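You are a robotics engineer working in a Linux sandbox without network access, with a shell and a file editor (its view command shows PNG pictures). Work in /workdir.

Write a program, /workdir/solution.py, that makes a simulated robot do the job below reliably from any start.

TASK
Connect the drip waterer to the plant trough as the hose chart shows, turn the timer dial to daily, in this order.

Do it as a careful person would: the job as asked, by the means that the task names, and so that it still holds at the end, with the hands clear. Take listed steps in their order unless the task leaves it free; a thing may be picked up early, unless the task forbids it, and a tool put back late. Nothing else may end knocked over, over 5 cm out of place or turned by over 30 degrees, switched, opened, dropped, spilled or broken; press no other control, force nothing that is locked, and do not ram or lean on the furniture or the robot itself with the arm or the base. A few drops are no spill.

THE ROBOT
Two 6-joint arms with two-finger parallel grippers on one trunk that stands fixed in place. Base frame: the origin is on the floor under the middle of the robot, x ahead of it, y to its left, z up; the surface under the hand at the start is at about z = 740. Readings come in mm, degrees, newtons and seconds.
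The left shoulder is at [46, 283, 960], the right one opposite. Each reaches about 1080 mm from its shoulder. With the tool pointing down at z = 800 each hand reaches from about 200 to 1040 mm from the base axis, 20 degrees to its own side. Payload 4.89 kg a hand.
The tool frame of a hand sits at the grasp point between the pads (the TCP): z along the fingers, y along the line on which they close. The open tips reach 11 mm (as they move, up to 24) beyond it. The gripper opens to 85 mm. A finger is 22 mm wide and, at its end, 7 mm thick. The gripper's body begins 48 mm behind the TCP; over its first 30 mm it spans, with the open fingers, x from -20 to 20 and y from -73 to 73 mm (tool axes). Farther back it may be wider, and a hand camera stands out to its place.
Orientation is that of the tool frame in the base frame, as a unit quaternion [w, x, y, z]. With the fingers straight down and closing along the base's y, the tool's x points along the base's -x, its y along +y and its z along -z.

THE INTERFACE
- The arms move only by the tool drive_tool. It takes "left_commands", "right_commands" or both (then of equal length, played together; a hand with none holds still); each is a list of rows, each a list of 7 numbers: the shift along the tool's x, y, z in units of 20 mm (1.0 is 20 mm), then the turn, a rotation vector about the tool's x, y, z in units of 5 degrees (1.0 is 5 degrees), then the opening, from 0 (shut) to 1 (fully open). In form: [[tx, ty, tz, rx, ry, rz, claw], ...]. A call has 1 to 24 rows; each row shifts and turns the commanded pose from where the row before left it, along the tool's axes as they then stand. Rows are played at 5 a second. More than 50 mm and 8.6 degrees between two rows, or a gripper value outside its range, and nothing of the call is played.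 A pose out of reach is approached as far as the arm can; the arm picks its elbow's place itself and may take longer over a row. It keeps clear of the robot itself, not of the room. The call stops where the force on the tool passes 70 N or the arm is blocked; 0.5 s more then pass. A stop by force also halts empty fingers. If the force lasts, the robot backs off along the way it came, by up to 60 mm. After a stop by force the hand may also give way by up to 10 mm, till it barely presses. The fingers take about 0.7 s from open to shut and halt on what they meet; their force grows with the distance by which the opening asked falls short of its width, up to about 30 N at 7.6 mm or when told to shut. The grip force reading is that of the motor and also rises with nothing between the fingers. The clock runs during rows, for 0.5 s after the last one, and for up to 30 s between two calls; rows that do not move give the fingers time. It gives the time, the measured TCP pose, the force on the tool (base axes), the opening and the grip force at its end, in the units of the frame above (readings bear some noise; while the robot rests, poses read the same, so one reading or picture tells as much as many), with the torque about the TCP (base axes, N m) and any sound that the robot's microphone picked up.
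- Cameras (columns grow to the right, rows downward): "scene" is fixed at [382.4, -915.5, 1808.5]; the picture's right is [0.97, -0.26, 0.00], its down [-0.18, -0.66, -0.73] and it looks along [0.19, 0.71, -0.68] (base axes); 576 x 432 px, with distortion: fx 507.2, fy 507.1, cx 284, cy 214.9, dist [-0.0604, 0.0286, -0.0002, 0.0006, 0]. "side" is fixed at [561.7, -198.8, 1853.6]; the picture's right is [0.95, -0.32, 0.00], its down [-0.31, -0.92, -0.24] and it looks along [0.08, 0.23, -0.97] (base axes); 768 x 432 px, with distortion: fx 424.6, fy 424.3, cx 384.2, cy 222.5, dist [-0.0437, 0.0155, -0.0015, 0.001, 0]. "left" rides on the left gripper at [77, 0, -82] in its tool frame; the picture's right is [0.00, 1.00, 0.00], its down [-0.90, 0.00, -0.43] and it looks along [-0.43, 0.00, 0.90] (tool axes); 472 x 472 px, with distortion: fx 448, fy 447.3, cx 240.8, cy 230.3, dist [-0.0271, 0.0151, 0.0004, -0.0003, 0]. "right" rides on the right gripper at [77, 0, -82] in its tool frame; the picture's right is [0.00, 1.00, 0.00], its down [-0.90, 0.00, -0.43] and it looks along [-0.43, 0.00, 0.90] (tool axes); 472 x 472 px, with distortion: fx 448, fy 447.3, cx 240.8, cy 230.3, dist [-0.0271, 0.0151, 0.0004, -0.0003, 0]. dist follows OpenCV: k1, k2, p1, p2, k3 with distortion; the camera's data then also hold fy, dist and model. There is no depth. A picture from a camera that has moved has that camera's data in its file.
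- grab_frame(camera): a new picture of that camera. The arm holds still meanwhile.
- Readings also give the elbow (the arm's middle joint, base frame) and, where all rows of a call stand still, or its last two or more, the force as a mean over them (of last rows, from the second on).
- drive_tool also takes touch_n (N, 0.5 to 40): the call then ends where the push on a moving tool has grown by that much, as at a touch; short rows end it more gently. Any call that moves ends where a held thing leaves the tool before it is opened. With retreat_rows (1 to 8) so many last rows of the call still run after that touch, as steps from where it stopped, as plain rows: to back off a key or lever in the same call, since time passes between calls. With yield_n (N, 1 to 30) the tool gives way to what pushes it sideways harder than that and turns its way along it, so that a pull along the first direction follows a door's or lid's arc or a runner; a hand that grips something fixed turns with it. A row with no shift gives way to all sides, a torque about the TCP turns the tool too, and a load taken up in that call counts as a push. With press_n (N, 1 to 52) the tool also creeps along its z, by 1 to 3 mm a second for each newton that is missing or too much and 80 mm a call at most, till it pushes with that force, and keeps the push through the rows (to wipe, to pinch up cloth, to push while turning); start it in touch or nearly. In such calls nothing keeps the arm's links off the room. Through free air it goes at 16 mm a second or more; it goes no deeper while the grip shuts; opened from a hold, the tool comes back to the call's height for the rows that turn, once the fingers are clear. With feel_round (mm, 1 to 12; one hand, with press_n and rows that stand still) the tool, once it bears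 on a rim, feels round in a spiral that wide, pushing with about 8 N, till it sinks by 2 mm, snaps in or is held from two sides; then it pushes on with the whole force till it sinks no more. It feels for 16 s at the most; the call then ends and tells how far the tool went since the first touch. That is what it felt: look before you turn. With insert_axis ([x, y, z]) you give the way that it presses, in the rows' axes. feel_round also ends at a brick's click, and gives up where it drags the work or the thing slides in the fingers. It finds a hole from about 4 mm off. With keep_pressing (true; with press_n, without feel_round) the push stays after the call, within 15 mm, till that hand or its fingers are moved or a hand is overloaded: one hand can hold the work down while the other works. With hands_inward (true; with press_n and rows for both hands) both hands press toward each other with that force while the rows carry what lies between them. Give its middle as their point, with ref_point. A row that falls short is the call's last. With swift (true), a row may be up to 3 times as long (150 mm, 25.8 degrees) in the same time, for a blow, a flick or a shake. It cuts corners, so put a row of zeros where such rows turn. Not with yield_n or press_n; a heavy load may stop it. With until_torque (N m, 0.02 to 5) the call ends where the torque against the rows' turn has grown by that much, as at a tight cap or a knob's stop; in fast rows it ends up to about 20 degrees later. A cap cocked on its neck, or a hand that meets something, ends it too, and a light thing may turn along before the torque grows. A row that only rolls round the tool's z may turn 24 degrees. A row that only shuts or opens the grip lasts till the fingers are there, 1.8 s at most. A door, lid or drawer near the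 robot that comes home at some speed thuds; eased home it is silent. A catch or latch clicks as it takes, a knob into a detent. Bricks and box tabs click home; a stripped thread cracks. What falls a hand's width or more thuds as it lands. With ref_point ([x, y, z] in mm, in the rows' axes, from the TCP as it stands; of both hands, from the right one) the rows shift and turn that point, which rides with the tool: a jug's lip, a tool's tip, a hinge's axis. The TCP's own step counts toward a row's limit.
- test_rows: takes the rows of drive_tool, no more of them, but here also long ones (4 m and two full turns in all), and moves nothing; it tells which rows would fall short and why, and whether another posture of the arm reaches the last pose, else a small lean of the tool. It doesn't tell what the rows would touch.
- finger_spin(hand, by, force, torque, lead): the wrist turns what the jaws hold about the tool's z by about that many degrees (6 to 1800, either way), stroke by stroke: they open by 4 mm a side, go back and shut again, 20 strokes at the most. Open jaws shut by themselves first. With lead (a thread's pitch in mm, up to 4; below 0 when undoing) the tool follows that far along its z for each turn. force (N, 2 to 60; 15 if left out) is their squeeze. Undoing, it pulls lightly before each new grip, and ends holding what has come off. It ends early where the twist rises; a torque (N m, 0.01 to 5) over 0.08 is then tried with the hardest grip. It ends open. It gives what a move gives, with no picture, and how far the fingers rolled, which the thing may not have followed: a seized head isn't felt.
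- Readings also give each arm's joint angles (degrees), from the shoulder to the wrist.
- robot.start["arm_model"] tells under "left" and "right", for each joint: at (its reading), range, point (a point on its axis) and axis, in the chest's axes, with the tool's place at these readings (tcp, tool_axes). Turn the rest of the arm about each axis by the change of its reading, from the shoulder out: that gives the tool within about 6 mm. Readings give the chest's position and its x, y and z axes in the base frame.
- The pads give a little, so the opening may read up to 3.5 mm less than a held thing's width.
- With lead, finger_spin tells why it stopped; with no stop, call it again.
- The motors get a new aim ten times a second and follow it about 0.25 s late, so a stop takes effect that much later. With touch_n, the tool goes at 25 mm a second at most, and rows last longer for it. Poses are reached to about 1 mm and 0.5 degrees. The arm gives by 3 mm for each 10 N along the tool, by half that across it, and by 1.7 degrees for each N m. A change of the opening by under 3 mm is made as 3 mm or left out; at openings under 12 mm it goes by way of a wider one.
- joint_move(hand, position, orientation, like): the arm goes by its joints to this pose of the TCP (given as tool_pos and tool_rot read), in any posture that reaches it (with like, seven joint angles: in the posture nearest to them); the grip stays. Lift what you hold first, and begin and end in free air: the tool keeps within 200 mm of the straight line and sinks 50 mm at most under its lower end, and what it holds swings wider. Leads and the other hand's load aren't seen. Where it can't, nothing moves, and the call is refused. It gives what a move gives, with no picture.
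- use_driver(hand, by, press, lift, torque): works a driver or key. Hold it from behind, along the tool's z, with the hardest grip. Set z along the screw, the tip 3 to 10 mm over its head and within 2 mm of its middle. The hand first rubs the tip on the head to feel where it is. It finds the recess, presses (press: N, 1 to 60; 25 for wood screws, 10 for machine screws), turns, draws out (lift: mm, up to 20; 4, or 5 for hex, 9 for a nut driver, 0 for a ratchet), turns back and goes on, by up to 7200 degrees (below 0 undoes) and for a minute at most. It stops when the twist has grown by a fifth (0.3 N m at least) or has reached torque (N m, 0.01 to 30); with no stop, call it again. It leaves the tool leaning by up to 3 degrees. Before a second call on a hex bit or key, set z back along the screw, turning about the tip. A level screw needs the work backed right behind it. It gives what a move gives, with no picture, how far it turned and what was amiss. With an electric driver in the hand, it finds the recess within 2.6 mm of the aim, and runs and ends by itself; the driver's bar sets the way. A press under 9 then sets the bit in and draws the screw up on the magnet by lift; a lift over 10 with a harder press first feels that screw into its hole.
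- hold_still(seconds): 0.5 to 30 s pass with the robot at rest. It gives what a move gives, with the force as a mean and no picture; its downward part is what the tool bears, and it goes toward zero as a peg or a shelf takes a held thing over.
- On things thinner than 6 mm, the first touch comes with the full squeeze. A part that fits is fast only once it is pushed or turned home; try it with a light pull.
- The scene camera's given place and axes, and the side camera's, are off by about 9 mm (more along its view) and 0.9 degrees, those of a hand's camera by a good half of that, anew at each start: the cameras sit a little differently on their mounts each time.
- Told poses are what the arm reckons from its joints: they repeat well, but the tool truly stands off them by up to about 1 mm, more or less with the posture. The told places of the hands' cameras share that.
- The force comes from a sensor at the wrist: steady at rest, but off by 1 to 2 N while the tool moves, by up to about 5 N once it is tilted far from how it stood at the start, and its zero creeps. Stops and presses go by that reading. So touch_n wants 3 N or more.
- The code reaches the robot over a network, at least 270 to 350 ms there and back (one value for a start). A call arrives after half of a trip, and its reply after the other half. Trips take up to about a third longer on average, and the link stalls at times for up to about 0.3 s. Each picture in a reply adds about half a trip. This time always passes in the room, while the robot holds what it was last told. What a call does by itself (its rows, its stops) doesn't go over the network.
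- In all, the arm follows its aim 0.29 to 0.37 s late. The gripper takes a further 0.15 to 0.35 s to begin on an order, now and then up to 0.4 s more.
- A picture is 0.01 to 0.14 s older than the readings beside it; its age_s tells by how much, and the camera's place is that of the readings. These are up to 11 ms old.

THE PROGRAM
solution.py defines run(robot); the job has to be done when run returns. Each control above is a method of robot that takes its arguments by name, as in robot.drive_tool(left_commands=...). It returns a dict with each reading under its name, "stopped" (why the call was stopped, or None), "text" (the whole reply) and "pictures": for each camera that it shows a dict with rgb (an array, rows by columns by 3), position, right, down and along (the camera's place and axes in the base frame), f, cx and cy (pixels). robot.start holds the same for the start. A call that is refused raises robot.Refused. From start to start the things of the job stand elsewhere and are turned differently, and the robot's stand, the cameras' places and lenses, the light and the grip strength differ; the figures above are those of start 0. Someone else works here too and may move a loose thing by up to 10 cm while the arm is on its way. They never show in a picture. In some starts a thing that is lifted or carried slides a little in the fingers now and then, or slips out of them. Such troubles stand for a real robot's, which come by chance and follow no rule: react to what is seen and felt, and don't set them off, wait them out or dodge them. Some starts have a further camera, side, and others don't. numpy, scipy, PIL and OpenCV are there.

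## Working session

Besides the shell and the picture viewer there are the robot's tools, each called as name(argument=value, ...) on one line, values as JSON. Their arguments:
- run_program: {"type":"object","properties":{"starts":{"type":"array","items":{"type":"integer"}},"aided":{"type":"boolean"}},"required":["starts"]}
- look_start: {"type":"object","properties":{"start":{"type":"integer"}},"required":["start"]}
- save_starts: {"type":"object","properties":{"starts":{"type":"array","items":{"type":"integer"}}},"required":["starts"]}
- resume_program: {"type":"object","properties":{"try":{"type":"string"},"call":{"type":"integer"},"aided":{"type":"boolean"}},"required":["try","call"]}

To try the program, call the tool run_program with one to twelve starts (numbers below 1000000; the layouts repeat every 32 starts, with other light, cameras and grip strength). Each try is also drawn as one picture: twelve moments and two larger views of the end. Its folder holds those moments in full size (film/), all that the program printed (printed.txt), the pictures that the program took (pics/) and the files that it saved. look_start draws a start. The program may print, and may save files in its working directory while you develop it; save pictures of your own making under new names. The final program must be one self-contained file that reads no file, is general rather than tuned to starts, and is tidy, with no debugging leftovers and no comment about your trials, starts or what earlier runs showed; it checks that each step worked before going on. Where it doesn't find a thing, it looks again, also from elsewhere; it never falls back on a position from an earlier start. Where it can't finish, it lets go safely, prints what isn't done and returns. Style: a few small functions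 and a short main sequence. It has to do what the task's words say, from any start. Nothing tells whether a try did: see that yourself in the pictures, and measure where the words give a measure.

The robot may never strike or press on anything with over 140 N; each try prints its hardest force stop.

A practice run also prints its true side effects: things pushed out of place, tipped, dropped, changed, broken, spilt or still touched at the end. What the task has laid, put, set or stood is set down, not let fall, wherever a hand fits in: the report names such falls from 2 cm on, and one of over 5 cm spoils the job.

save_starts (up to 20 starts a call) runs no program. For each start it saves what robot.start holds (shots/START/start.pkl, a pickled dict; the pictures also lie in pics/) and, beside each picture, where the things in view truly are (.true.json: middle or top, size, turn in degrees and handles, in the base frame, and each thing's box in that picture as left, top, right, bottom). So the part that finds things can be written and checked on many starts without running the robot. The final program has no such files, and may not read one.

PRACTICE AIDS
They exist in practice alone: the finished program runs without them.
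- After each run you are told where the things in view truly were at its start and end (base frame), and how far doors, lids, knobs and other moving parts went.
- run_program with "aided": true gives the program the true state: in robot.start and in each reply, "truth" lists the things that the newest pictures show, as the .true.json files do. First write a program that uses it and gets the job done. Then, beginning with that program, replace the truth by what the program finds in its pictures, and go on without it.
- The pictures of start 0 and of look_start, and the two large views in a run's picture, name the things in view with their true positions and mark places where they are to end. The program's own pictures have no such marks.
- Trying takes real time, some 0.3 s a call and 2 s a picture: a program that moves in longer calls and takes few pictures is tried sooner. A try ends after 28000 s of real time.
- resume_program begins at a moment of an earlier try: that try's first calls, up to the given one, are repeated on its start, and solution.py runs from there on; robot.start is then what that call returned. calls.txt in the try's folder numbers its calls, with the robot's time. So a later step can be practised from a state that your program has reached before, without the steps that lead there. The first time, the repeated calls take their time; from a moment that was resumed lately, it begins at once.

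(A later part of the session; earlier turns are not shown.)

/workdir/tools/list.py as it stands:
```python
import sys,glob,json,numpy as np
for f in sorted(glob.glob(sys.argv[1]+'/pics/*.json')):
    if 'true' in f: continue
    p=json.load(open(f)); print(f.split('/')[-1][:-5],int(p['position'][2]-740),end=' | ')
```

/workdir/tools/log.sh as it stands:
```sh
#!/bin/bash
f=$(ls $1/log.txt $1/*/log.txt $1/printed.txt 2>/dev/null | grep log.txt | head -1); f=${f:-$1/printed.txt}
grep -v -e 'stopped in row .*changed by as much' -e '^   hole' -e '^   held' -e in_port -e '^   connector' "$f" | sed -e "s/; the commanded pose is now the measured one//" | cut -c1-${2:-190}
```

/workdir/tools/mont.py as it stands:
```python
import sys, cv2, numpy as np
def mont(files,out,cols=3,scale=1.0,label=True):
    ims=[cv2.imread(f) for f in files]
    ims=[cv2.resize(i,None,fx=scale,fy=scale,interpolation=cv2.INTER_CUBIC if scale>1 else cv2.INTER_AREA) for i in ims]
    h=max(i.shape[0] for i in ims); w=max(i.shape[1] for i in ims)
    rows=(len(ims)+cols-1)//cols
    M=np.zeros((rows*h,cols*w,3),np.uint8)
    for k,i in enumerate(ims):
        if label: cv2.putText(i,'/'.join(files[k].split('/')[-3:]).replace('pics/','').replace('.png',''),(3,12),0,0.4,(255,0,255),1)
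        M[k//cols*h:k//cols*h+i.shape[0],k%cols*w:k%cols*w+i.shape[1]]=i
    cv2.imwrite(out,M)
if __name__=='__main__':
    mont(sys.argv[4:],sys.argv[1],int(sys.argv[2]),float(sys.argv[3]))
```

run_program(starts=[64,36,37,38,41,42,43,46,47,49,65,54])

```text
start 64: the program ran to its end; ended at 749 s after 316 calls; force stops 0; side effects: none; picture: runs/022_start64/film.png
truly, at the start (base frame, mm): yellow hose middle [582.0, 15.0, 744.0]; yellow connector middle [582.0, 304.0, 747.0], turned -6.0 degrees; yellow connector middle [581.0, -273.0, 747.0], turned -7.0 degrees; red hose middle [502.0, -22.0, 744.0]; red connector middle [513.0, 266.0, 747.0], turned -7.0 degrees; red connector middle [492.0, -310.0, 747.0], turned -9.0 degrees; blue hose middle [636.0, -65.0, 744.0]; blue connector middle [604.0, 221.0, 747.0], turned 0.0 degrees; blue connector middle [669.0, -352.0, 747.0], turned -3.0 degrees; timer dial middle [709.0, 201.0, 879.0], turned to 0.0 degrees (shut 0.0, open 180.0); plant trough middle [713.0, -109.0, 815.0], turned -85.0 degrees; drip waterer middle [723.0, 177.0, 805.0], turned -89.0 degrees
truly, at the end (base frame, mm): yellow hose middle [553.0, 14.0, 763.0]; yellow connector middle [655.0, 237.0, 778.0], turned 95.0 degrees; yellow connector middle [654.0, -208.0, 778.0], turned 92.0 degrees; red hose middle [505.0, 74.0, 758.0]; red connector middle [656.0, 176.0, 778.0], turned -136.0 degrees; red connector middle [639.0, -20.0, 778.0], turned -77.0 degrees; blue hose middle [522.0, -29.0, 757.0]; blue connector middle [658.0, 114.0, 778.0], turned 95.0 degrees; blue connector middle [646.0, -114.0, 778.0], turned -144.0 degrees; timer dial middle [709.0, 201.0, 879.0], turned to 90.0 degrees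 (shut 0.0, open 180.0); drip waterer middle [723.0, 178.0, 805.0], turned -89.0 degrees; plant trough middle [713.0, -109.0, 815.0], turned -85.0 degrees; hose chart middle [972.0, -34.0, 873.0], turned -84.0 degrees
truly, parts that move: timer dial turns from 0 (shut) to 180 (open) degrees: 0 at the start, 0 to 90 on the way, 90 at the end; kit box lid flap turns from 90 (shut) to 0 (open) degrees: 0 at the start, 0 to 0 on the way, 0 at the end; kit box lid turns from 90 (shut) to 0 (open) degrees: 0 at the start, 0 to 0 on the way, 0 at the end; kit box right lid wing turns from 90 (shut) to 0 (open) degrees: 0 at the start, 0 to 0 on the way, 0 at the end
Trying again: the yellow hose does not lie free where it was seen.
Done: the three hoses are connected and the timer is at daily.

start 36: the program ran to its end; ended at 471 s after 217 calls; force stops 0; side effects: none; picture: runs/022_start36/film.png
truly, at the start (base frame, mm): yellow hose middle [468.0, -358.0, 745.0]; yellow connector middle [403.0, -77.0, 747.0], turned 4.0 degrees; yellow connector middle [553.0, -634.0, 748.0], turned 112.0 degrees; red hose middle [328.0, -334.0, 744.0]; red connector middle [346.0, -46.0, 747.0], turned -8.0 degrees; red connector middle [311.0, -622.0, 747.0], turned -11.0 degrees; blue hose middle [513.0, -432.0, 744.0]; blue connector middle [514.0, -142.0, 747.0], turned -11.0 degrees; blue connector middle [508.0, -720.0, 747.0], turned -21.0 degrees; timer dial middle [622.0, -182.0, 879.0], turned to 0.0 degrees (shut 0.0, open 180.0); plant trough middle [639.0, -502.0, 815.0], turned -95.0 degrees
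truly, at the end (base frame, mm): yellow hose middle [466.0, -370.0, 761.0]; yellow connector middle [565.0, -148.0, 778.0], turned 148.0 degrees; yellow connector middle [563.0, -590.0, 778.0], turned 80.0 degrees; red hose middle [431.0, -306.0, 759.0]; red connector middle [570.0, -210.0, 778.0], turned 118.0 degrees; red connector middle [581.0, -401.0, 778.0], turned 72.0 degrees; blue hose middle [434.0, -401.0, 756.0]; blue connector middle [575.0, -272.0, 778.0], turned 162.0 degrees; blue connector middle [572.0, -496.0, 778.0], turned 104.0 degrees; timer dial middle [622.0, -182.0, 879.0], turned to 90.0 degrees (shut 0.0, open 180.0); drip waterer middle [636.0, -205.0, 805.0], turned -86.0 degrees; plant trough middle [639.0, -502.0, 815.0], turned -95.0 degrees; hose chart middle [839.0, -471.0, 873.0], turned -92.0 degrees
truly, parts that move: timer dial turns from 0 (shut) to 180 (open) degrees: 0 at the start, 0 to 90 on the way, 90 at the end; kit box lid flap turns from 90 (shut) to 0 (open) degrees: 0 at the start, 0 to 0 on the way, 0 at the end; kit box lid turns from 90 (shut) to 0 (open) degrees: 0 at the start, 0 to 0 on the way, 0 at the end; kit box right lid wing turns from 90 (shut) to 0 (open) degrees: 0 at the start, 0 to 0 on the way, 0 at the end
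Done: the three hoses are connected and the timer is at daily.

start 37: the program ran to its end; ended at 484 s after 213 calls; force stops 0; side effects: none; picture: runs/022_start37/film.png
truly, at the start (base frame, mm): yellow hose middle [717.0, 44.0, 744.0]; yellow connector middle [472.0, 197.0, 747.0], turned 52.0 degrees; yellow connector middle [962.0, -108.0, 747.0], turned 51.0 degrees; red hose middle [583.0, 2.0, 744.0]; red connector middle [372.0, 199.0, 747.0], turned 42.0 degrees; red connector middle [794.0, -195.0, 747.0], turned 40.0 degrees; blue hose middle [680.0, 146.0, 744.0]; blue connector middle [461.0, 334.0, 747.0], turned 43.0 degrees; blue connector middle [899.0, -41.0, 747.0], turned 40.0 degrees; timer dial middle [620.0, 339.0, 879.0], turned to 0.0 degrees (shut 0.0, open 180.0); drip waterer middle [647.0, 332.0, 805.0], turned -43.0 degrees
truly, at the end (base frame, mm): yellow hose middle [665.0, 111.0, 758.0]; yellow connector middle [556.0, 325.0, 778.0], turned 162.0 degrees; yellow connector middle [892.0, 42.0, 778.0], turned 136.0 degrees; red hose middle [586.0, 113.0, 757.0]; red connector middle [601.0, 284.0, 778.0], turned 175.0 degrees; red connector middle [745.0, 161.0, 778.0], turned 140.0 degrees; blue hose middle [641.0, 64.0, 758.0]; blue connector middle [647.0, 241.0, 778.0], turned -70.0 degrees; blue connector middle [819.0, 102.0, 778.0], turned 108.0 degrees; timer dial middle [620.0, 339.0, 879.0], turned to 90.4 degrees (shut 0.0, open 180.0); drip waterer middle [647.0, 332.0, 805.0], turned -43.0 degrees; hose chart middle [944.0, 354.0, 873.0], turned -42.0 degrees; plant trough middle [860.0, 153.0, 815.0], turned -39.0 degrees
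truly, parts that move: timer dial turns from 0 (shut) to 180 (open) degrees: 0 at the start, 0 to 90.4 on the way, 90.4 at the end; kit box lid flap turns from 90 (shut) to 0 (open) degrees: 0 at the start, 0 to 0 on the way, 0 at the end; kit box left lid wing turns from 90 (shut) to 0 (open) degrees: 0 at the start, 0 to 0 on the way, 0 at the end; kit box lid turns from 90 (shut) to 0 (open) degrees: 0 at the start, 0 to 0 on the way, 0 at the end; kit box right lid wing turns from 90 (shut) to 0 (open) degrees: 0 at the start, 0 to 0 on the way, 0 at the end
Done: the three hoses are connected and the timer is at daily.

start 38: the program ran to its end; ended at 457 s after 198 calls; force stops 0; side effects: none; picture: runs/022_start38/film.png
truly, at the start (base frame, mm): yellow hose middle [718.0, -139.0, 744.0]; yellow connector middle [511.0, 62.0, 747.0], turned 39.0 degrees; yellow connector middle [925.0, -340.0, 747.0], turned 39.0 degrees; red hose middle [592.0, -111.0, 744.0]; red connector middle [408.0, 111.0, 747.0], turned 35.0 degrees; red connector middle [777.0, -332.0, 747.0], turned 33.0 degrees; blue hose middle [689.0, -32.0, 744.0]; blue connector middle [484.0, 171.0, 747.0], turned 39.0 degrees; blue connector middle [894.0, -235.0, 747.0], turned 36.0 degrees; timer dial middle [656.0, 182.0, 879.0], turned to 0.0 degrees (shut 0.0, open 180.0)
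truly, at the end (base frame, mm): yellow hose middle [686.0, -71.0, 756.0]; yellow connector middle [600.0, 148.0, 778.0], turned -57.0 degrees; yellow connector middle [916.0, -123.0, 778.0], turned 112.0 degrees; red hose middle [637.0, -33.0, 761.0]; red connector middle [657.0, 124.0, 778.0], turned -139.0 degrees; red connector middle [804.0, 30.0, 778.0], turned -54.0 degrees; blue hose middle [698.0, -86.0, 758.0]; blue connector middle [714.0, 99.0, 778.0], turned -98.0 degrees; blue connector middle [860.0, -47.0, 778.0], turned 69.0 degrees; timer dial middle [656.0, 182.0, 879.0], turned to 90.1 degrees (shut 0.0, open 180.0); drip waterer middle [683.0, 185.0, 805.0], turned -23.0 degrees; hose chart middle [1004.0, 192.0, 873.0], turned -44.0 degrees; plant trough middle [914.0, -7.0, 815.0], turned -54.0 degrees
truly, parts that move: timer dial turns from 0 (shut) to 180 (open) degrees: 0 at the start, 0 to 90.1 on the way, 90.1 at the end; kit box lid flap turns from 90 (shut) to 0 (open) degrees: 0 at the start, 0 to 0 on the way, 0 at the end; kit box left lid wing turns from 90 (shut) to 0 (open) degrees: 0 at the start, 0 to 0 on the way, 0 at the end; kit box lid turns from 90 (shut) to 0 (open) degrees: 0 at the start, 0 to 0 on the way, 0 at the end; kit box right lid wing turns from 90 (shut) to 0 (open) degrees: 0 at the start, 0 to 0 on the way, 0 at the end
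Done: the three hoses are connected and the timer is at daily.

start 41: the program ran to its end; ended at 725 s after 320 calls; force stops 0; side effects: none; picture: runs/022_start41/film.png
truly, at the start (base frame, mm): yellow hose middle [614.0, -22.0, 745.0]; yellow connector middle [414.0, 185.0, 747.0], turned 38.0 degrees; yellow connector middle [791.0, -247.0, 748.0], turned 121.0 degrees; red hose middle [764.0, -168.0, 744.0]; red connector middle [520.0, -15.0, 747.0], turned 52.0 degrees; red connector middle [1009.0, -321.0, 747.0], turned 48.0 degrees; blue hose middle [637.0, 22.0, 744.0]; blue connector middle [444.0, 237.0, 747.0], turned 33.0 degrees; blue connector middle [838.0, -185.0, 747.0], turned 29.0 degrees; timer dial middle [672.0, 182.0, 879.0], turned to 0.0 degrees (shut 0.0, open 180.0); drip waterer middle [699.0, 177.0, 805.0], turned -39.0 degrees
truly, at the end (base frame, mm): yellow hose middle [669.0, -74.0, 762.0]; yellow connector middle [609.0, 164.0, 778.0], turned -111.0 degrees; yellow connector middle [883.0, -188.0, 778.0], turned -36.0 degrees; red hose middle [642.0, -77.0, 761.0]; red connector middle [658.0, 125.0, 778.0], turned -107.0 degrees; red connector middle [773.0, -35.0, 778.0], turned 125.0 degrees; blue hose middle [663.0, -106.0, 758.0]; blue connector middle [705.0, 87.0, 778.0], turned -61.0 degrees; blue connector middle [829.0, -111.0, 778.0], turned -150.0 degrees; timer dial middle [672.0, 182.0, 879.0], turned to 89.7 degrees (shut 0.0, open 180.0); drip waterer middle [699.0, 177.0, 805.0], turned -39.0 degrees; hose chart middle [952.0, 226.0, 873.0], turned -49.0 degrees; plant trough middle [883.0, -72.0, 815.0], turned -54.0 degrees
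truly, parts that move: timer dial turns from 0 (shut) to 180 (open) degrees: 0 at the start, 0 to 89.7 on the way, 89.7 at the end; kit box lid flap turns from 90 (shut) to 0 (open) degrees: 0 at the start, 0 to 0 on the way, 0 at the end; kit box left lid wing turns from 90 (shut) to 0 (open) degrees: 0 at the start, 0 to 0 on the way, 0 at the end; kit box lid turns from 90 (shut) to 0 (open) degrees: 0 at the start, 0 to 0 on the way, 0 at the end; kit box right lid wing turns from 90 (shut) to 0 (open) degrees: 0 at the start, 0 to 0 on the way, 0 at the end
Trying again: stopped in row 6 (right hand): the force on the tool changed by as much as was asked; the commanded pose now lies on the row's line, as far along as the tool got.
Trying again: stopped in row 7 (right hand): the force on the tool changed by as much as was asked; the commanded pose now lies on the row's line, as far along as the tool got.
Trying again: stopped in row 6 (right hand): the force on the tool changed by as much as was asked; the commanded pose now lies on the row's line, as far along as the tool got.
Trying again: stopped in row 8 (right hand): the force on the tool changed by as much as was asked; the commanded pose now lies on the row's line, as far along as the tool got.
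Done: the three hoses are connected and the timer is at daily.

start 42: the program ran to its end; ended at 507 s after 229 calls; force stops 0; side effects: none; picture: runs/022_start42/film.png
truly, at the start (base frame, mm): yellow hose middle [616.0, -56.0, 744.0]; yellow connector middle [669.0, 227.0, 747.0], turned -17.0 degrees; yellow connector middle [563.0, -340.0, 747.0], turned -17.0 degrees; red hose middle [526.0, 36.0, 745.0]; red connector middle [537.0, 324.0, 747.0], turned -162.0 degrees; red connector middle [497.0, -251.0, 747.0], turned -45.0 degrees; blue hose middle [512.0, 113.0, 747.0]; blue connector middle [447.0, 393.0, 748.0], turned -167.0 degrees; blue connector middle [552.0, -172.0, 748.0], turned 72.0 degrees; timer dial middle [739.0, 249.0, 879.0], turned to 0.0 degrees (shut 0.0, open 180.0)
truly, at the end (base frame, mm): yellow hose middle [565.0, 70.0, 757.0]; yellow connector middle [686.0, 286.0, 778.0], turned -101.0 degrees; yellow connector middle [629.0, -157.0, 778.0], turned 36.0 degrees; red hose middle [537.0, 89.0, 759.0]; red connector middle [685.0, 224.0, 778.0], turned 120.0 degrees; red connector middle [647.0, 32.0, 778.0], turned 86.0 degrees; blue hose middle [539.0, 101.0, 761.0]; blue connector middle [685.0, 163.0, 778.0], turned 90.0 degrees; blue connector middle [638.0, -62.0, 778.0], turned -92.0 degrees; timer dial middle [739.0, 249.0, 879.0], turned to 90.3 degrees (shut 0.0, open 180.0); drip waterer middle [752.0, 225.0, 805.0], turned -90.0 degrees; hose chart middle [938.0, 47.0, 873.0], turned -91.0 degrees; plant trough middle [705.0, -68.0, 815.0], turned -95.0 degrees
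truly, parts that move: timer dial turns from 0 (shut) to 180 (open) degrees: 0 at the start, 0 to 90.3 on the way, 90.3 at the end; kit box lid flap turns from 90 (shut) to 0 (open) degrees: 0 at the start, 0 to 0 on the way, 0 at the end; kit box left lid wing turns from 90 (shut) to 0 (open) degrees: 0 at the start, 0 to 0 on the way, 0 at the end; kit box lid turns from 90 (shut) to 0 (open) degrees: 0 at the start, 0 to 0 on the way, 0 at the end; kit box right lid wing turns from 90 (shut) to 0 (open) degrees: 0 at the start, 0 to 0 on the way, 0 at the end
Done: the three hoses are connected and the timer is at daily.

start 43: the program ran to its end; ended at 614 s after 255 calls; force stops 0; side effects: none; picture: runs/022_start43/film.png
truly, at the start (base frame, mm): yellow hose middle [582.0, -22.0, 744.0]; yellow connector middle [380.0, 183.0, 747.0], turned 38.0 degrees; yellow connector middle [785.0, -228.0, 747.0], turned 38.0 degrees; red hose middle [515.0, -50.0, 744.0]; red connector middle [315.0, 157.0, 747.0], turned 39.0 degrees; red connector middle [715.0, -258.0, 747.0], turned 37.0 degrees; blue hose middle [700.0, -12.0, 744.0]; blue connector middle [514.0, 209.0, 747.0], turned 34.0 degrees; blue connector middle [886.0, -232.0, 747.0], turned 31.0 degrees; timer dial middle [648.0, 233.0, 879.0], turned to 0.0 degrees (shut 0.0, open 180.0)
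truly, at the end (base frame, mm): yellow hose middle [636.0, -6.0, 759.0]; yellow connector middle [583.0, 226.0, 778.0], turned -76.0 degrees; yellow connector middle [854.0, -110.0, 778.0], turned 107.0 degrees; red hose middle [578.0, 32.0, 759.0]; red connector middle [624.0, 180.0, 778.0], turned -68.0 degrees; red connector middle [763.0, 56.0, 778.0], turned 117.0 degrees; blue hose middle [650.0, -54.0, 756.0]; blue connector middle [666.0, 134.0, 778.0], turned -128.0 degrees; blue connector middle [808.0, -27.0, 778.0], turned -119.0 degrees; timer dial middle [648.0, 233.0, 879.0], turned to 89.8 degrees (shut 0.0, open 180.0); drip waterer middle [674.0, 224.0, 805.0], turned -48.0 degrees; hose chart middle [925.0, 260.0, 873.0], turned -46.0 degrees; plant trough middle [867.0, 5.0, 815.0], turned -61.0 degrees
truly, parts that move: timer dial turns from 0 (shut) to 180 (open) degrees: 0 at the start, 0 to 89.8 on the way, 89.8 at the end; kit box lid flap turns from 90 (shut) to 0 (open) degrees: 0 at the start, 0 to 0 on the way, 0 at the end; kit box lid turns from 90 (shut) to 0 (open) degrees: 0 at the start, 0 to 0 on the way, 0 at the end; kit box right lid wing turns from 90 (shut) to 0 (open) degrees: 0 at the start, 0 to 0 on the way, 0 at the end; kit box left lid wing turns from 90 (shut) to 0 (open) degrees: 0 at the start, 0 to 0 on the way, 0 at the end
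Done: the three hoses are connected and the timer is at daily.

start 46: the program ran to its end; ended at 465 s after 202 calls; force stops 0; side effects: none; picture: runs/022_start46/film.png
truly, at the start (base frame, mm): yellow hose middle [751.0, -120.0, 745.0]; yellow connector middle [520.0, 48.0, 747.0], turned -134.0 degrees; yellow connector middle [1002.0, -259.0, 747.0], turned 55.0 degrees; red hose middle [612.0, -120.0, 744.0]; red connector middle [434.0, 107.0, 747.0], turned 34.0 degrees; red connector middle [791.0, -346.0, 747.0], turned 31.0 degrees; blue hose middle [648.0, 3.0, 744.0]; blue connector middle [442.0, 204.0, 747.0], turned 36.0 degrees; blue connector middle [833.0, -217.0, 747.0], turned 11.0 degrees; timer dial middle [611.0, 194.0, 879.0], turned to 0.0 degrees (shut 0.0, open 180.0); drip waterer middle [637.0, 186.0, 805.0], turned -45.0 degrees; hose chart middle [889.0, 247.0, 873.0], turned -40.0 degrees
truly, at the end (base frame, mm): yellow hose middle [638.0, -48.0, 758.0]; yellow connector middle [547.0, 182.0, 778.0], turned 160.0 degrees; yellow connector middle [855.0, -151.0, 778.0], turned 88.0 degrees; red hose middle [576.0, -52.0, 758.0]; red connector middle [590.0, 139.0, 778.0], turned 165.0 degrees; red connector middle [729.0, -10.0, 778.0], turned -24.0 degrees; blue hose middle [604.0, -70.0, 759.0]; blue connector middle [634.0, 95.0, 778.0], turned -83.0 degrees; blue connector middle [792.0, -81.0, 778.0], turned 133.0 degrees; timer dial middle [611.0, 194.0, 879.0], turned to 89.9 degrees (shut 0.0, open 180.0); drip waterer middle [637.0, 186.0, 805.0], turned -45.0 degrees; hose chart middle [889.0, 247.0, 873.0], turned -40.0 degrees; plant trough middle [842.0, -36.0, 815.0], turned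 -48.0 degrees
truly, parts that move: timer dial turns from 0 (shut) to 180 (open) degrees: 0 at the start, 0 to 89.9 on the way, 89.9 at the end; kit box lid flap turns from 90 (shut) to 0 (open) degrees: 0 at the start, 0 to 0 on the way, 0 at the end; kit box left lid wing turns from 90 (shut) to 0 (open) degrees: 0 at the start, 0 to 0 on the way, 0 at the end; kit box lid turns from 90 (shut) to 0 (open) degrees: 0 at the start, 0 to 0 on the way, 0 at the end; kit box right lid wing turns from 90 (shut) to 0 (open) degrees: 0 at the start, 0 to 0 on the way, 0 at the end
Done: the three hoses are connected and the timer is at daily.

start 47: the program ran to its end; ended at 599 s after 256 calls; force stops 0; side effects: none; picture: runs/022_start47/film.png
truly, at the start (base frame, mm): yellow hose middle [683.0, 16.0, 744.0]; yellow connector middle [491.0, 230.0, 747.0], turned 38.0 degrees; yellow connector middle [850.0, -216.0, 747.0], turned 18.0 degrees; red hose middle [779.0, -100.0, 745.0]; red connector middle [517.0, 5.0, 747.0], turned 65.0 degrees; red connector middle [988.0, -286.0, 747.0], turned -130.0 degrees; blue hose middle [707.0, -63.0, 744.0]; blue connector middle [533.0, 166.0, 747.0], turned 21.0 degrees; blue connector middle [889.0, -288.0, 747.0], turned 27.0 degrees; timer dial middle [674.0, 195.0, 879.0], turned to 0.0 degrees (shut 0.0, open 180.0); drip waterer middle [701.0, 191.0, 805.0], turned -36.0 degrees
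truly, at the end (base frame, mm): yellow hose middle [682.0, -48.0, 760.0]; yellow connector middle [612.0, 174.0, 778.0], turned -60.0 degrees; yellow connector middle [916.0, -126.0, 778.0], turned 16.0 degrees; red hose middle [677.0, -37.0, 761.0]; red connector middle [662.0, 137.0, 778.0], turned -41.0 degrees; red connector middle [824.0, 40.0, 778.0], turned 119.0 degrees; blue hose middle [689.0, -65.0, 760.0]; blue connector middle [711.0, 100.0, 778.0], turned -114.0 degrees; blue connector middle [870.0, -43.0, 778.0], turned 30.0 degrees; timer dial middle [674.0, 195.0, 879.0], turned to 89.8 degrees (shut 0.0, open 180.0); drip waterer middle [701.0, 191.0, 805.0], turned -36.0 degrees; hose chart middle [1020.0, 220.0, 873.0], turned -41.0 degrees; plant trough middle [929.0, -11.0, 815.0], turned -61.0 degrees
truly, parts that move: timer dial turns from 0 (shut) to 180 (open) degrees: 0 at the start, 0 to 89.8 on the way, 89.8 at the end; kit box lid flap turns from 90 (shut) to 0 (open) degrees: 0 at the start, 0 to 0 on the way, 0 at the end; kit box left lid wing turns from 90 (shut) to 0 (open) degrees: 0 at the start, 0 to 0 on the way, 0 at the end; kit box lid turns from 90 (shut) to 0 (open) degrees: 0 at the start, 0 to 0 on the way, 0 at the end; kit box right lid wing turns from 90 (shut) to 0 (open) degrees: 0 at the start, 0 to 0 on the way, 0 at the end
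Done: the three hoses are connected and the timer is at daily.

start 49: the program ran to its end; ended at 527 s after 227 calls; force stops 0; side effects: none; picture: runs/022_start49/film.png
truly, at the start (base frame, mm): yellow hose middle [801.0, 2.0, 744.0]; yellow connector middle [595.0, 204.0, 747.0], turned 39.0 degrees; yellow connector middle [1007.0, -200.0, 747.0], turned 39.0 degrees; red hose middle [551.0, -32.0, 744.0]; red connector middle [345.0, 169.0, 747.0], turned 41.0 degrees; red connector middle [757.0, -234.0, 747.0], turned 39.0 degrees; blue hose middle [696.0, 18.0, 744.0]; blue connector middle [509.0, 238.0, 747.0], turned 34.0 degrees; blue connector middle [884.0, -201.0, 747.0], turned 31.0 degrees; timer dial middle [664.0, 243.0, 879.0], turned to 0.0 degrees (shut 0.0, open 180.0)
truly, at the end (base frame, mm): yellow hose middle [697.0, 6.0, 761.0]; yellow connector middle [600.0, 227.0, 778.0], turned -102.0 degrees; yellow connector middle [927.0, -74.0, 778.0], turned 124.0 degrees; red hose middle [628.0, 25.0, 759.0]; red connector middle [646.0, 187.0, 778.0], turned -49.0 degrees; red connector middle [808.0, 73.0, 778.0], turned 8.0 degrees; blue hose middle [697.0, -38.0, 756.0]; blue connector middle [693.0, 146.0, 778.0], turned -143.0 degrees; blue connector middle [868.0, -1.0, 778.0], turned 137.0 degrees; timer dial middle [664.0, 243.0, 879.0], turned to 90.0 degrees (shut 0.0, open 180.0); drip waterer middle [690.0, 237.0, 805.0], turned -41.0 degrees; hose chart middle [902.0, 342.0, 873.0], turned -46.0 degrees; plant trough middle [919.0, 41.0, 815.0], turned -51.0 degrees
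truly, parts that move: timer dial turns from 0 (shut) to 180 (open) degrees: 0 at the start, 0 to 90 on the way, 90 at the end; kit box lid flap turns from 90 (shut) to 0 (open) degrees: 0 at the start, 0 to 0 on the way, 0 at the end; kit box left lid wing turns from 90 (shut) to 0 (open) degrees: 0 at the start, 0 to 0 on the way, 0 at the end; kit box lid turns from 90 (shut) to 0 (open) degrees: 0 at the start, 0 to 0 on the way, 0 at the end; kit box right lid wing turns from 90 (shut) to 0 (open) degrees: 0 at the start, 0 to 0 on the way, 0 at the end
Done: the three hoses are connected and the timer is at daily.

start 65: the program ran to its end; ended at 540 s after 241 calls; force stops 0; side effects: none; picture: runs/022_start65/film.png
truly, at the start (base frame, mm): yellow hose middle [572.0, 119.0, 744.0]; yellow connector middle [404.0, 354.0, 747.0], turned 26.0 degrees; yellow connector middle [726.0, -126.0, 747.0], turned 11.0 degrees; red hose middle [547.0, 19.0, 744.0]; red connector middle [335.0, 214.0, 747.0], turned 40.0 degrees; red connector middle [759.0, -178.0, 747.0], turned 32.0 degrees; blue hose middle [610.0, 63.0, 753.0]; blue connector middle [368.0, 220.0, 747.0], turned -127.0 degrees; blue connector middle [845.0, -102.0, 747.0], turned 52.0 degrees; timer dial middle [571.0, 307.0, 879.0], turned to 0.0 degrees (shut 0.0, open 180.0); drip waterer middle [598.0, 307.0, 805.0], turned -27.0 degrees
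truly, at the end (base frame, mm): yellow hose middle [602.0, 44.0, 759.0]; yellow connector middle [513.0, 276.0, 778.0], turned -90.0 degrees; yellow connector middle [827.0, -22.0, 778.0], turned 91.0 degrees; red hose middle [572.0, 69.0, 765.0]; red connector middle [568.0, 248.0, 778.0], turned -52.0 degrees; red connector middle [686.0, 103.0, 778.0], turned 140.0 degrees; blue hose middle [626.0, 7.0, 758.0]; blue connector middle [623.0, 220.0, 778.0], turned 154.0 degrees; blue connector middle [757.0, 40.0, 778.0], turned -118.0 degrees; timer dial middle [571.0, 307.0, 879.0], turned to 90.0 degrees (shut 0.0, open 180.0); drip waterer middle [598.0, 307.0, 805.0], turned -27.0 degrees; hose chart middle [843.0, 408.0, 873.0], turned -48.0 degrees; plant trough middle [801.0, 90.0, 815.0], turned -42.0 degrees
truly, parts that move: timer dial turns from 0 (shut) to 180 (open) degrees: 0 at the start, 0 to 90 on the way, 90 at the end; kit box lid flap turns from 90 (shut) to 0 (open) degrees: 0 at the start, 0 to 0 on the way, 0 at the end; kit box left lid wing turns from 90 (shut) to 0 (open) degrees: 0 at the start, 0 to 0 on the way, 0 at the end; kit box lid turns from 90 (shut) to 0 (open) degrees: 0 at the start, 0 to 0 on the way, 0 at the end; kit box right lid wing turns from 90 (shut) to 0 (open) degrees: 0 at the start, 0 to 0 on the way, 0 at the end
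Trying again: the fingers came down on something.
Trying again: the yellow connector does not lie free where it was seen.
Done: the three hoses are connected and the timer is at daily.

start 54: the program ran to its end; ended at 547 s after 230 calls; force stops 0; side effects: none; picture: runs/022_start54/film.png
truly, at the start (base frame, mm): yellow hose middle [591.0, 43.0, 745.0]; yellow connector middle [425.0, 278.0, 747.0], turned 29.0 degrees; yellow connector middle [713.0, -214.0, 748.0], turned 106.0 degrees; red hose middle [693.0, -109.0, 745.0]; red connector middle [500.0, 97.0, 748.0], turned 166.0 degrees; red connector middle [905.0, -303.0, 747.0], turned 33.0 degrees; blue hose middle [587.0, -12.0, 744.0]; blue connector middle [348.0, 147.0, 747.0], turned 51.0 degrees; blue connector middle [825.0, -175.0, 747.0], turned 40.0 degrees; timer dial middle [601.0, 205.0, 879.0], turned to 0.0 degrees (shut 0.0, open 180.0); drip waterer middle [628.0, 208.0, 805.0], turned -22.0 degrees
truly, at the end (base frame, mm): yellow hose middle [614.0, -61.0, 758.0]; yellow connector middle [546.0, 169.0, 778.0], turned -135.0 degrees; yellow connector middle [838.0, -126.0, 778.0], turned 77.0 degrees; red hose middle [602.0, -34.0, 757.0]; red connector middle [603.0, 146.0, 778.0], turned 172.0 degrees; red connector middle [737.0, 34.0, 778.0], turned 105.0 degrees; blue hose middle [621.0, -58.0, 760.0]; blue connector middle [660.0, 123.0, 778.0], turned 159.0 degrees; blue connector middle [787.0, -46.0, 778.0], turned 124.0 degrees; timer dial middle [601.0, 205.0, 879.0], turned to 89.8 degrees (shut 0.0, open 180.0); drip waterer middle [628.0, 208.0, 805.0], turned -22.0 degrees; hose chart middle [888.0, 276.0, 873.0], turned -44.0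 degrees; plant trough middle [844.0, -11.0, 815.0], turned -58.0 degrees
truly, parts that move: timer dial turns from 0 (shut) to 180 (open) degrees: 0 at the start, 0 to 89.8 on the way, 89.8 at the end; kit box lid flap turns from 90 (shut) to 0 (open) degrees: 0 at the start, 0 to 0 on the way, 0 at the end; kit box left lid wing turns from 90 (shut) to 0 (open) degrees: 0 at the start, 0 to 0 on the way, 0 at the end; kit box lid turns from 90 (shut) to 0 (open) degrees: 0 at the start, 0 to 0 on the way, 0 at the end; kit box right lid wing turns from 90 (shut) to 0 (open) degrees: 0 at the start, 0 to 0 on the way, 0 at the end
Trying again: the blue connector has slid too far in the fingers.
Done: the three hoses are connected and the timer is at daily.
```

```bash
cd /workdir; ls runs/022_start41; tools/log.sh runs/022_start41 130 | grep -v -e '^   test' -e '^   locate' -e 'pinch' -e 'close look' -e '^   plan' | sed -n 3,60p; python3 tools/list.py runs/022_start41 | tr '|' '\n' | sed -n 15,60p | tr '\n' '|'; echo; grep -B8 'slid too far' runs/022_start54/log.txt | cut -c1-150
```

```text
calls.txt
film
film.png
log.txt
pics
printed.txt
solution.py
SURVEY waterer set() 63.1
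   order {'red': 125, 'blue': 151, 'yellow': 162}
   PLUG red right goal [-90.   0.  51.] [15.  0.]
   PUSH red waterer 0 19 tilt [14.7 -0. ] went 16.6 snap [16.6 -0.1  0.1] [ -7.2 -10.    2.2]
SURVEY waterer {'red'} 129.9
   order {'blue': 151, 'yellow': 162}
   PLUG blue left goal [-90. -62.  51.] [15.  0.]
   PUSH blue waterer 0 19 tilt [15.  -0.1] went 14.6 snap [14.6 -0.1  0.2] [ -9.1 -11.3  -0.5]
SURVEY waterer {'red', 'blue'} 192.1
   order {'yellow': 162}
   PLUG yellow left goal [-90.  62.  51.] [15.  0.]
   PUSH yellow waterer 0 19 tilt [12.9  0.2] went 14.7 snap [14.7  0.1  0.7] [-11.2 -14.6   2.2]
SURVEY waterer {'red', 'blue', 'yellow'} 240.0
SURVEY trough set() 242.9
   order {'yellow': -114, 'red': -92, 'blue': -53}
   SHIFT yellow right [ 799. -247.  740.  119.    0.    0.] 0 0   [ 773. -266.  740.  134.    0.    0.] end [ 799. -247.  -61.] Fa
   close hose [-1.1 -0.2  0.   0.   0.   0. ] 0.0 1.3 46.4
SURVEY trough set() 286.6
   order {'yellow': -142, 'red': -107, 'blue': -76}
   PLUG yellow right goal [-90. -95.  51.] [15. -0.]
   PUSH yellow trough 0 19 tilt [10.6  0.2] went 15.6 snap [15.6 -0.6  0.1] [-13.4  -6.7   2.8]
SURVEY trough {'yellow'} 335.9
   order {'red': -117, 'blue': -96}
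   SHIFT red right [ 821. -244.  745.  -19.   25.    0.] 112 0   [ 770. -282.  745.  -49.   25.    0.] end [ 928. -280.  -20.] Fal
   close hose [-1.6 -0.8  0.   0.   0.   0. ] -1.0 4.0 9.0
SURVEY trough {'yellow'} 373.3
   order {'red': -159, 'blue': -97}
   PLUG red right goal [-90.  95.  51.] [15. -0.]
   PUSH red trough 0 19 tilt [14.4  0.4] went 16.5 snap [16.5 -0.6  0.4] [-11.2  -7.5   3.3]
SURVEY trough {'red', 'yellow'} 428.9
   order {'blue': -96}
   SHIFT blue right [ 813. -211.  740.   -8.    0.    0.] 136 0  bundled [ 748. -259.  740.  -38.    0.    0.] end [ 950. -252.  -
   close hose [ 0.3 -2.8  0.   0.   0.   0. ] -3.0 -11.8 18.8
SURVEY trough {'red', 'yellow'} 463.6
   order {'blue': -89}
   SHIFT blue right [ 819. -211.  740.  172.    0.    0.] 124 0  bundled [ 716. -287.  740.  142.    0.    0.] end [ 951. -246.  -
   close hose [-4.3 -1.1  0.   0.   0.   0. ] 0.0 -11.8 13.5
SURVEY trough {'red', 'yellow'} 509.4
   order {'blue': -89}
   SHIFT blue right [ 813. -209.  740.  -10.    0.    0.] 148 0  bundled [ 696. -294.  740.  -40.    0.    0.] end [ 951. -241.  -
   close hose [ 0.  -1.3  0.   0.   0.   0. ] -0.0 -11.9 20.2
SURVEY trough {'red', 'yellow'} 551.2
   order {'blue': -85}
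   SHIFT blue right [ 775. -205.  740.  -16.    0.    0.] 172 0  bundled [ 710. -252.  740.  -46.    0.    0.] end [ 949. -241.  -
   close hose [-0.8 -0.   0.   0.   0.   0. ] 3.0 -12.0 46.4
SURVEY trough {'red', 'yellow'} 595.4
   order {'blue': -104}
   SHIFT blue right [ 930. -286.  740.  149.    0.    0.] 0 0 high  [ 865. -333.  740.  149.    0.    0.] end [ 930. -286.  -31.] 
   close hose [-0.2  0.   0.   0.   0.   0. ] 0.0 100.0 10.0
   high: got to 7.2
SURVEY trough {'red', 'yellow'} 633.4
   order {'blue': -174}
   PLUG blue right goal [-90.   0.  51.] [15. -0.]
   PUSH blue trough 0 19 tilt [14.8 -0.1] went 15.7 snap [15.7  0.   0.6] [-15.5  -8.2   3.3]
SURVEY trough {'red', 'blue', 'yellow'} 684.5
SURVEY waterer {'red', 'blue', 'yellow'} 687.5
   dial [10.61 -0.77  0.  ] (2.8971290588378906, 15.409123420715332) -0.19938289221428818
       715.1 left [672.5 183.3 877.8  51.6  -0.   -0.1] [6.1 1.4 0.6] ['heard: click']
 050_left 458 | 069_right 159 | 079_right 132 | 082_right 115 | 092_left 457 | 097_left 161 | 108_left 133 | 110_left 114 | 118_left 460 | 123_left 160 | 132_left 134 | 134_left 120 | 142_left 459 | 147_right 458 | 151_right 179 | 164_right 458 | 169_right 158 | 178_right 132 | 180_right 120 | 188_right 458 | 193_right 141 | 206_right 458 | 210_right 158 | 219_right 131 | 222_right 116 | 229_right 458 | 235_right 179 | 248_right 458 | 251_right 458 | 257_right 178 | 270_right 458 | 273_right 457 | 277_right 179 | 290_right 458 | 293_right 458 | 297_right 178 | 311_right 458 | 316_right 179 | 327_right 457 | 331_right 158 | 338_right 132 | 341_right 115 | 348_right 459 | 352_left 459 | 355_left 399 | 366_left 401 |
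   held width 16.1
   held blue expected [1.9 0.  1.8 0. ] seat [ 5.9 -1.   2.5 -3.9] 0.61 0.3 0.58
   hole MOSS 0.99 0.2 [-0.8  0. ]
   held blue expected [5.7 0.  2.9 0. ] seat [ 6.5 -1.4  2.9  0.5] 0.62 0.31 0.54
   hole MOSS 0.87 0.26 [0.  0.4]
   PUSH blue trough 0 19 tilt [28.6  0.2] went 14.5 None [14.5 -0.5 -1. ] [-0.7  0.5 -0.8]
   held blue expected [6.6 0.  2.9 0. ] seat [  9.   -1.2   2.9 -11.4] 0.6 0.3 0.48
   hole MOSS 0.98 0.24 [-0.4 -0.8]
Trying again: the blue connector has slid too far in the fingers.
```

```bash
cd /workdir && P=runs/022_start41/pics; python3 tools/list.py runs/022_start54 | tr '|' '\n' | tail -24 | tr '\n' '|'; echo;  grep -B6 -A22 'PUSH blue trough' runs/022_start54/log.txt | cut -c1-170 | grep -v -e in_port -e test | head -48; python3 tools/mont.py view/a.png 3 0.8 $P/188_right.png $P/229_right.png $P/235_right.png $P/270_right.png $P/311_right.png $P/327_right.png
```

```text
 138_left 116 | 146_left 460 | 150_right 456 | 155_right 158 | 165_right 131 | 167_right 114 | 175_right 459 | 179_right 158 | 188_right 132 | 190_right 116 | 198_right 457 | 203_right 140 | 212_right 112 | 214_right 89 | 218_right 89 | 228_right 459 | 233_right 157 | 242_right 131 | 244_right 118 | 251_right 459 | 256_left 460 | 259_left 400 | 269_left 399 | 
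   pinch: touched -0.3
   held width 16.1
   held blue expected [1.9 0.  1.8 0. ] seat [ 5.9 -1.   2.5 -3.9] 0.61 0.3 0.58
   hole MOSS 0.99 0.2 [-0.8  0. ]
   held blue expected [5.7 0.  2.9 0. ] seat [ 6.5 -1.4  2.9  0.5] 0.62 0.31 0.54
   hole MOSS 0.87 0.26 [0.  0.4]
   PUSH blue trough 0 19 tilt [28.6  0.2] went 14.5 None [14.5 -0.5 -1. ] [-0.7  0.5 -0.8]
   held blue expected [6.6 0.  2.9 0. ] seat [  9.   -1.2   2.9 -11.4] 0.6 0.3 0.48
   hole MOSS 0.98 0.24 [-0.4 -0.8]
Trying again: the blue connector has slid too far in the fingers.
SURVEY trough {'red', 'yellow'} 454.3
   locate trough [795.6 -40.7  32.2   0.1] moved [0.1 1.5 0. ] 1.0 398
   connector [ 897.9 -249.4   -2.7] 1.0 0.93
   order {'blue': -182}
   plan blue right [ 894. -249.  743.   -3.   15.    0.] room 100.0 gap 12.2
   PLUG blue right goal [-90.   0.  51.] [15. -0.]
   connector [ 897.  -250.2   -3. ] 1.0 0.94
   close look [-0.9 -0.8  0.  -0.3  0.   0. ] room 100.0
   pinch: touched -0.0
   held width 16.1
   held blue expected [2.1 0.  3.6 0. ] seat [ 3.1 -1.2  3.5  1.8] 0.72 0.25 0.78
   hole MOSS 0.98 0.26 [-0.8  0. ]
   held blue expected [3.2 0.  3.4 0. ] seat [ 3.5 -1.3  3.3 -0.3] 0.75 0.25 0.77
   hole MOSS 0.98 0.31 [0. 0.]
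   PUSH blue trough 0 19 tilt [13.2  0.2] went 16.2 snap [16.2  0.  -0.4] [-10.   -4.8   2. ]
SURVEY trough {'blue', 'red', 'yellow'} 508.5
   locate trough [795.8 -40.6  32.2   0.1] moved [-0.8  0.6 -0. ] 0.99 377
SURVEY waterer {'blue', 'red', 'yellow'} 511.4
   locate waterer [605.9 157.6  68.4  -2.1] moved [-0.1 -0.3 -0. ] 1.0 616
   locate waterer [606.6 157.1  68.4  -1.6] moved [ 0.7 -0.5  0. ] 1.0 955
   dial [10.57 -0.37  0.  ] (2.8595471382141113, 14.699170112609863) 0.384352468293514
   held width 12.0
       537.8 left [601.  205.4 879.   68.5  -0.1   0.1] [3.  3.2 1.1] ['heard: click']
   turned [3.  3.2 1.1] [-0.12  0.05 -0.01]
   locate waterer [606.7 156.9  68.4  -1.6] moved [ 0.1 -0.2 -0. ] 1.0 958
   dial [11.55 -0.62  0.  ] (15.690844535827637, 2.2817087173461914) 89.75157984761563
Done: the three hoses are connected and the timer is at daily.
```

View /workdir/view/a.png

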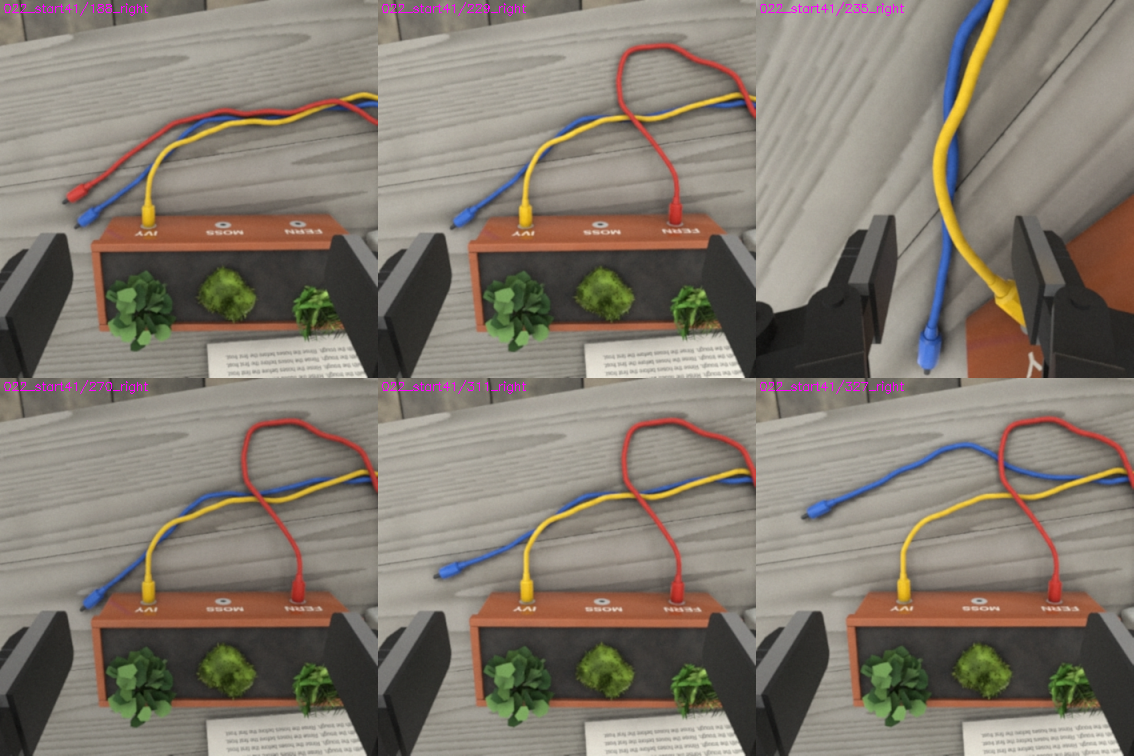

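```bash
cd /workdir && P=runs/022_start54/pics; grep -n -A12 -i 'grab_frame' runs/022_start54/calls.txt | awk -F'[-:]' '$1>=178 && $1<=196' | cut -c1-200 | sort -n -u | head -20; python3 - <<'EOF'
import cv2,numpy as np
ims=[cv2.resize(cv2.imread(f'/workdir/runs/022_start54/pics/{n}_right.png')[220:472,140:340],None,fx=2,fy=2,interpolation=cv2.INTER_CUBIC) for n in ('212','214','218')]
cv2.imwrite('/workdir/view/a.png',np.hstack(ims))
EOF
cat runs/02[12]*/log.txt runs/01[4-9]*/printed.txt runs/021*/printed.txt 2>/dev/null | grep PUSH | grep -v snap | cut -c1-140;  cat runs/02[12]*/log.txt runs/01[4-9]*/printed.txt runs/021*/printed.txt 2>/dev/null | grep -c PUSH
```

```text
178-178 419.4 s drive_tool
179-179 423.9 s drive_tool
180-180 426.3 s drive_tool
181:181 426.6 s grab_frame
182-182 429.0 s drive_tool
183-183 437.3 s drive_tool
184-184 445.7 s drive_tool
185-185 450.3 s drive_tool
186-186 451.8 s drive_tool
187-187 454.3 s drive_tool
188-188 454.7 s test_rows
189-189 458.6 s drive_tool
190:190 459.0 s grab_frame
191-191 459.7 s test_rows
192-192 463.4 s drive_tool
193-193 468.7 s drive_tool
194:194 469.1 s grab_frame
195-195 471.0 s drive_tool
196-196 473.8 s drive_tool
   PUSH blue trough 0 19 tilt [28.6  0.2] went 14.5 None [14.5 -0.5 -1. ] [-0.7  0.5 -0.8]
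   PUSH blue waterer 0 19 tilt [ 13.8 -42.2] went 11.6 None [11.6  0.2 -1.1] [ 0.6 -1.   0.2]
   PUSH blue waterer 0 21 tilt [ 14.5 -42.1] went 14.1 None [14.1 -0.6 -0.2] [-1.4 -1.1  3.5]
   PUSH blue waterer 2 22 tilt [ 16.3 -42.3] went 17.7 None [17.7 -0.3 -0.6] [ -9.1 -11.7  -0.5]
   PUSH blue waterer -2 22 tilt [ 12.5 -41.8] went 7.7 None [ 7.7  0.2 -0.2] [ 0.7 -2.2  0.6]
   PUSH blue waterer 0 24 tilt [ 16.1 -42.1] went 14.4 None [14.4  1.2 -0.5] [1.7 2.  0.2]
   PUSH blue waterer 0 19 tilt [ 14.4 -29.8] went 11.3 None [11.3 -0.6 -0.2] [-0.2 -5.6 -1.3]
   PUSH blue waterer 0 21 tilt [ 15. -30.] went 13.4 None [13.4  0.1 -1.6] [ 0.1 -2.9 -4.3]
   PUSH blue waterer 2 22 tilt [ 17.3 -30.3] went 17.8 None [17.8  0.  -0.3] [ -8.4 -11.    2.1]
   PUSH blue waterer -2 22 tilt [ 14.6 -30.1] went 18.4 None [18.4 -0.3  0.6] [ -3.8 -13.7   4.5]
   PUSH blue waterer 0 24 tilt [ 19.9 -30.1] went 18.2 None [18.2 -0.3 -0.7] [ -7.6 -11.4   0.2]
   PUSH yellow trough 0 19 tilt [11.4  0.3] went 11.6 None [11.6  0.4  0.9] [-1.8 -0.9  1. ]
   PUSH yellow trough 0 21 tilt [11.8  0.1] went 11.9 None [11.9 -0.3 -0.1] [-1.5 -1.3  0.5]
   PUSH yellow trough 2 22 tilt [14.   0.5] went 10.9 None [10.9 -0.4  0.5] [-2.5 -0.9  1.6]
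   PUSH yellow trough -2 22 tilt [ 8.8 -0.1] went 12.3 None [12.3 -0.1 -0.1] [-1.2 -1.1  0.6]
   PUSH yellow trough 0 24 tilt [10.6  0.2] went 11.6 None [11.6  0.5 -0. ] [-0.9 -1.5  0.5]
   PUSH yellow trough 0 19 tilt [16.7  0.4] went 11.4 None [11.4  0.1  0.5] [-0.2 -1.4  1.4]
   PUSH yellow trough 0 21 tilt [16.7  0.5] went 12.3 None [12.3 -0.5  0.4] [-1.3 -1.5  1.6]
   PUSH yellow trough 2 22 tilt [18.2  0.4] went 12.3 None [12.3 -0.2 -0.3] [-0.3 -2.1  0.7]
   PUSH yellow trough -2 22 tilt [14.4 -0.1] went 9.8 None [ 9.8  0.2 -0.1] [-0.2 -1.5  1.8]
   PUSH yellow trough 0 24 tilt [15.1 -0. ] went 12.9 None [12.9  0.3  0.6] [ 0.  -1.3  0.7]
197
```

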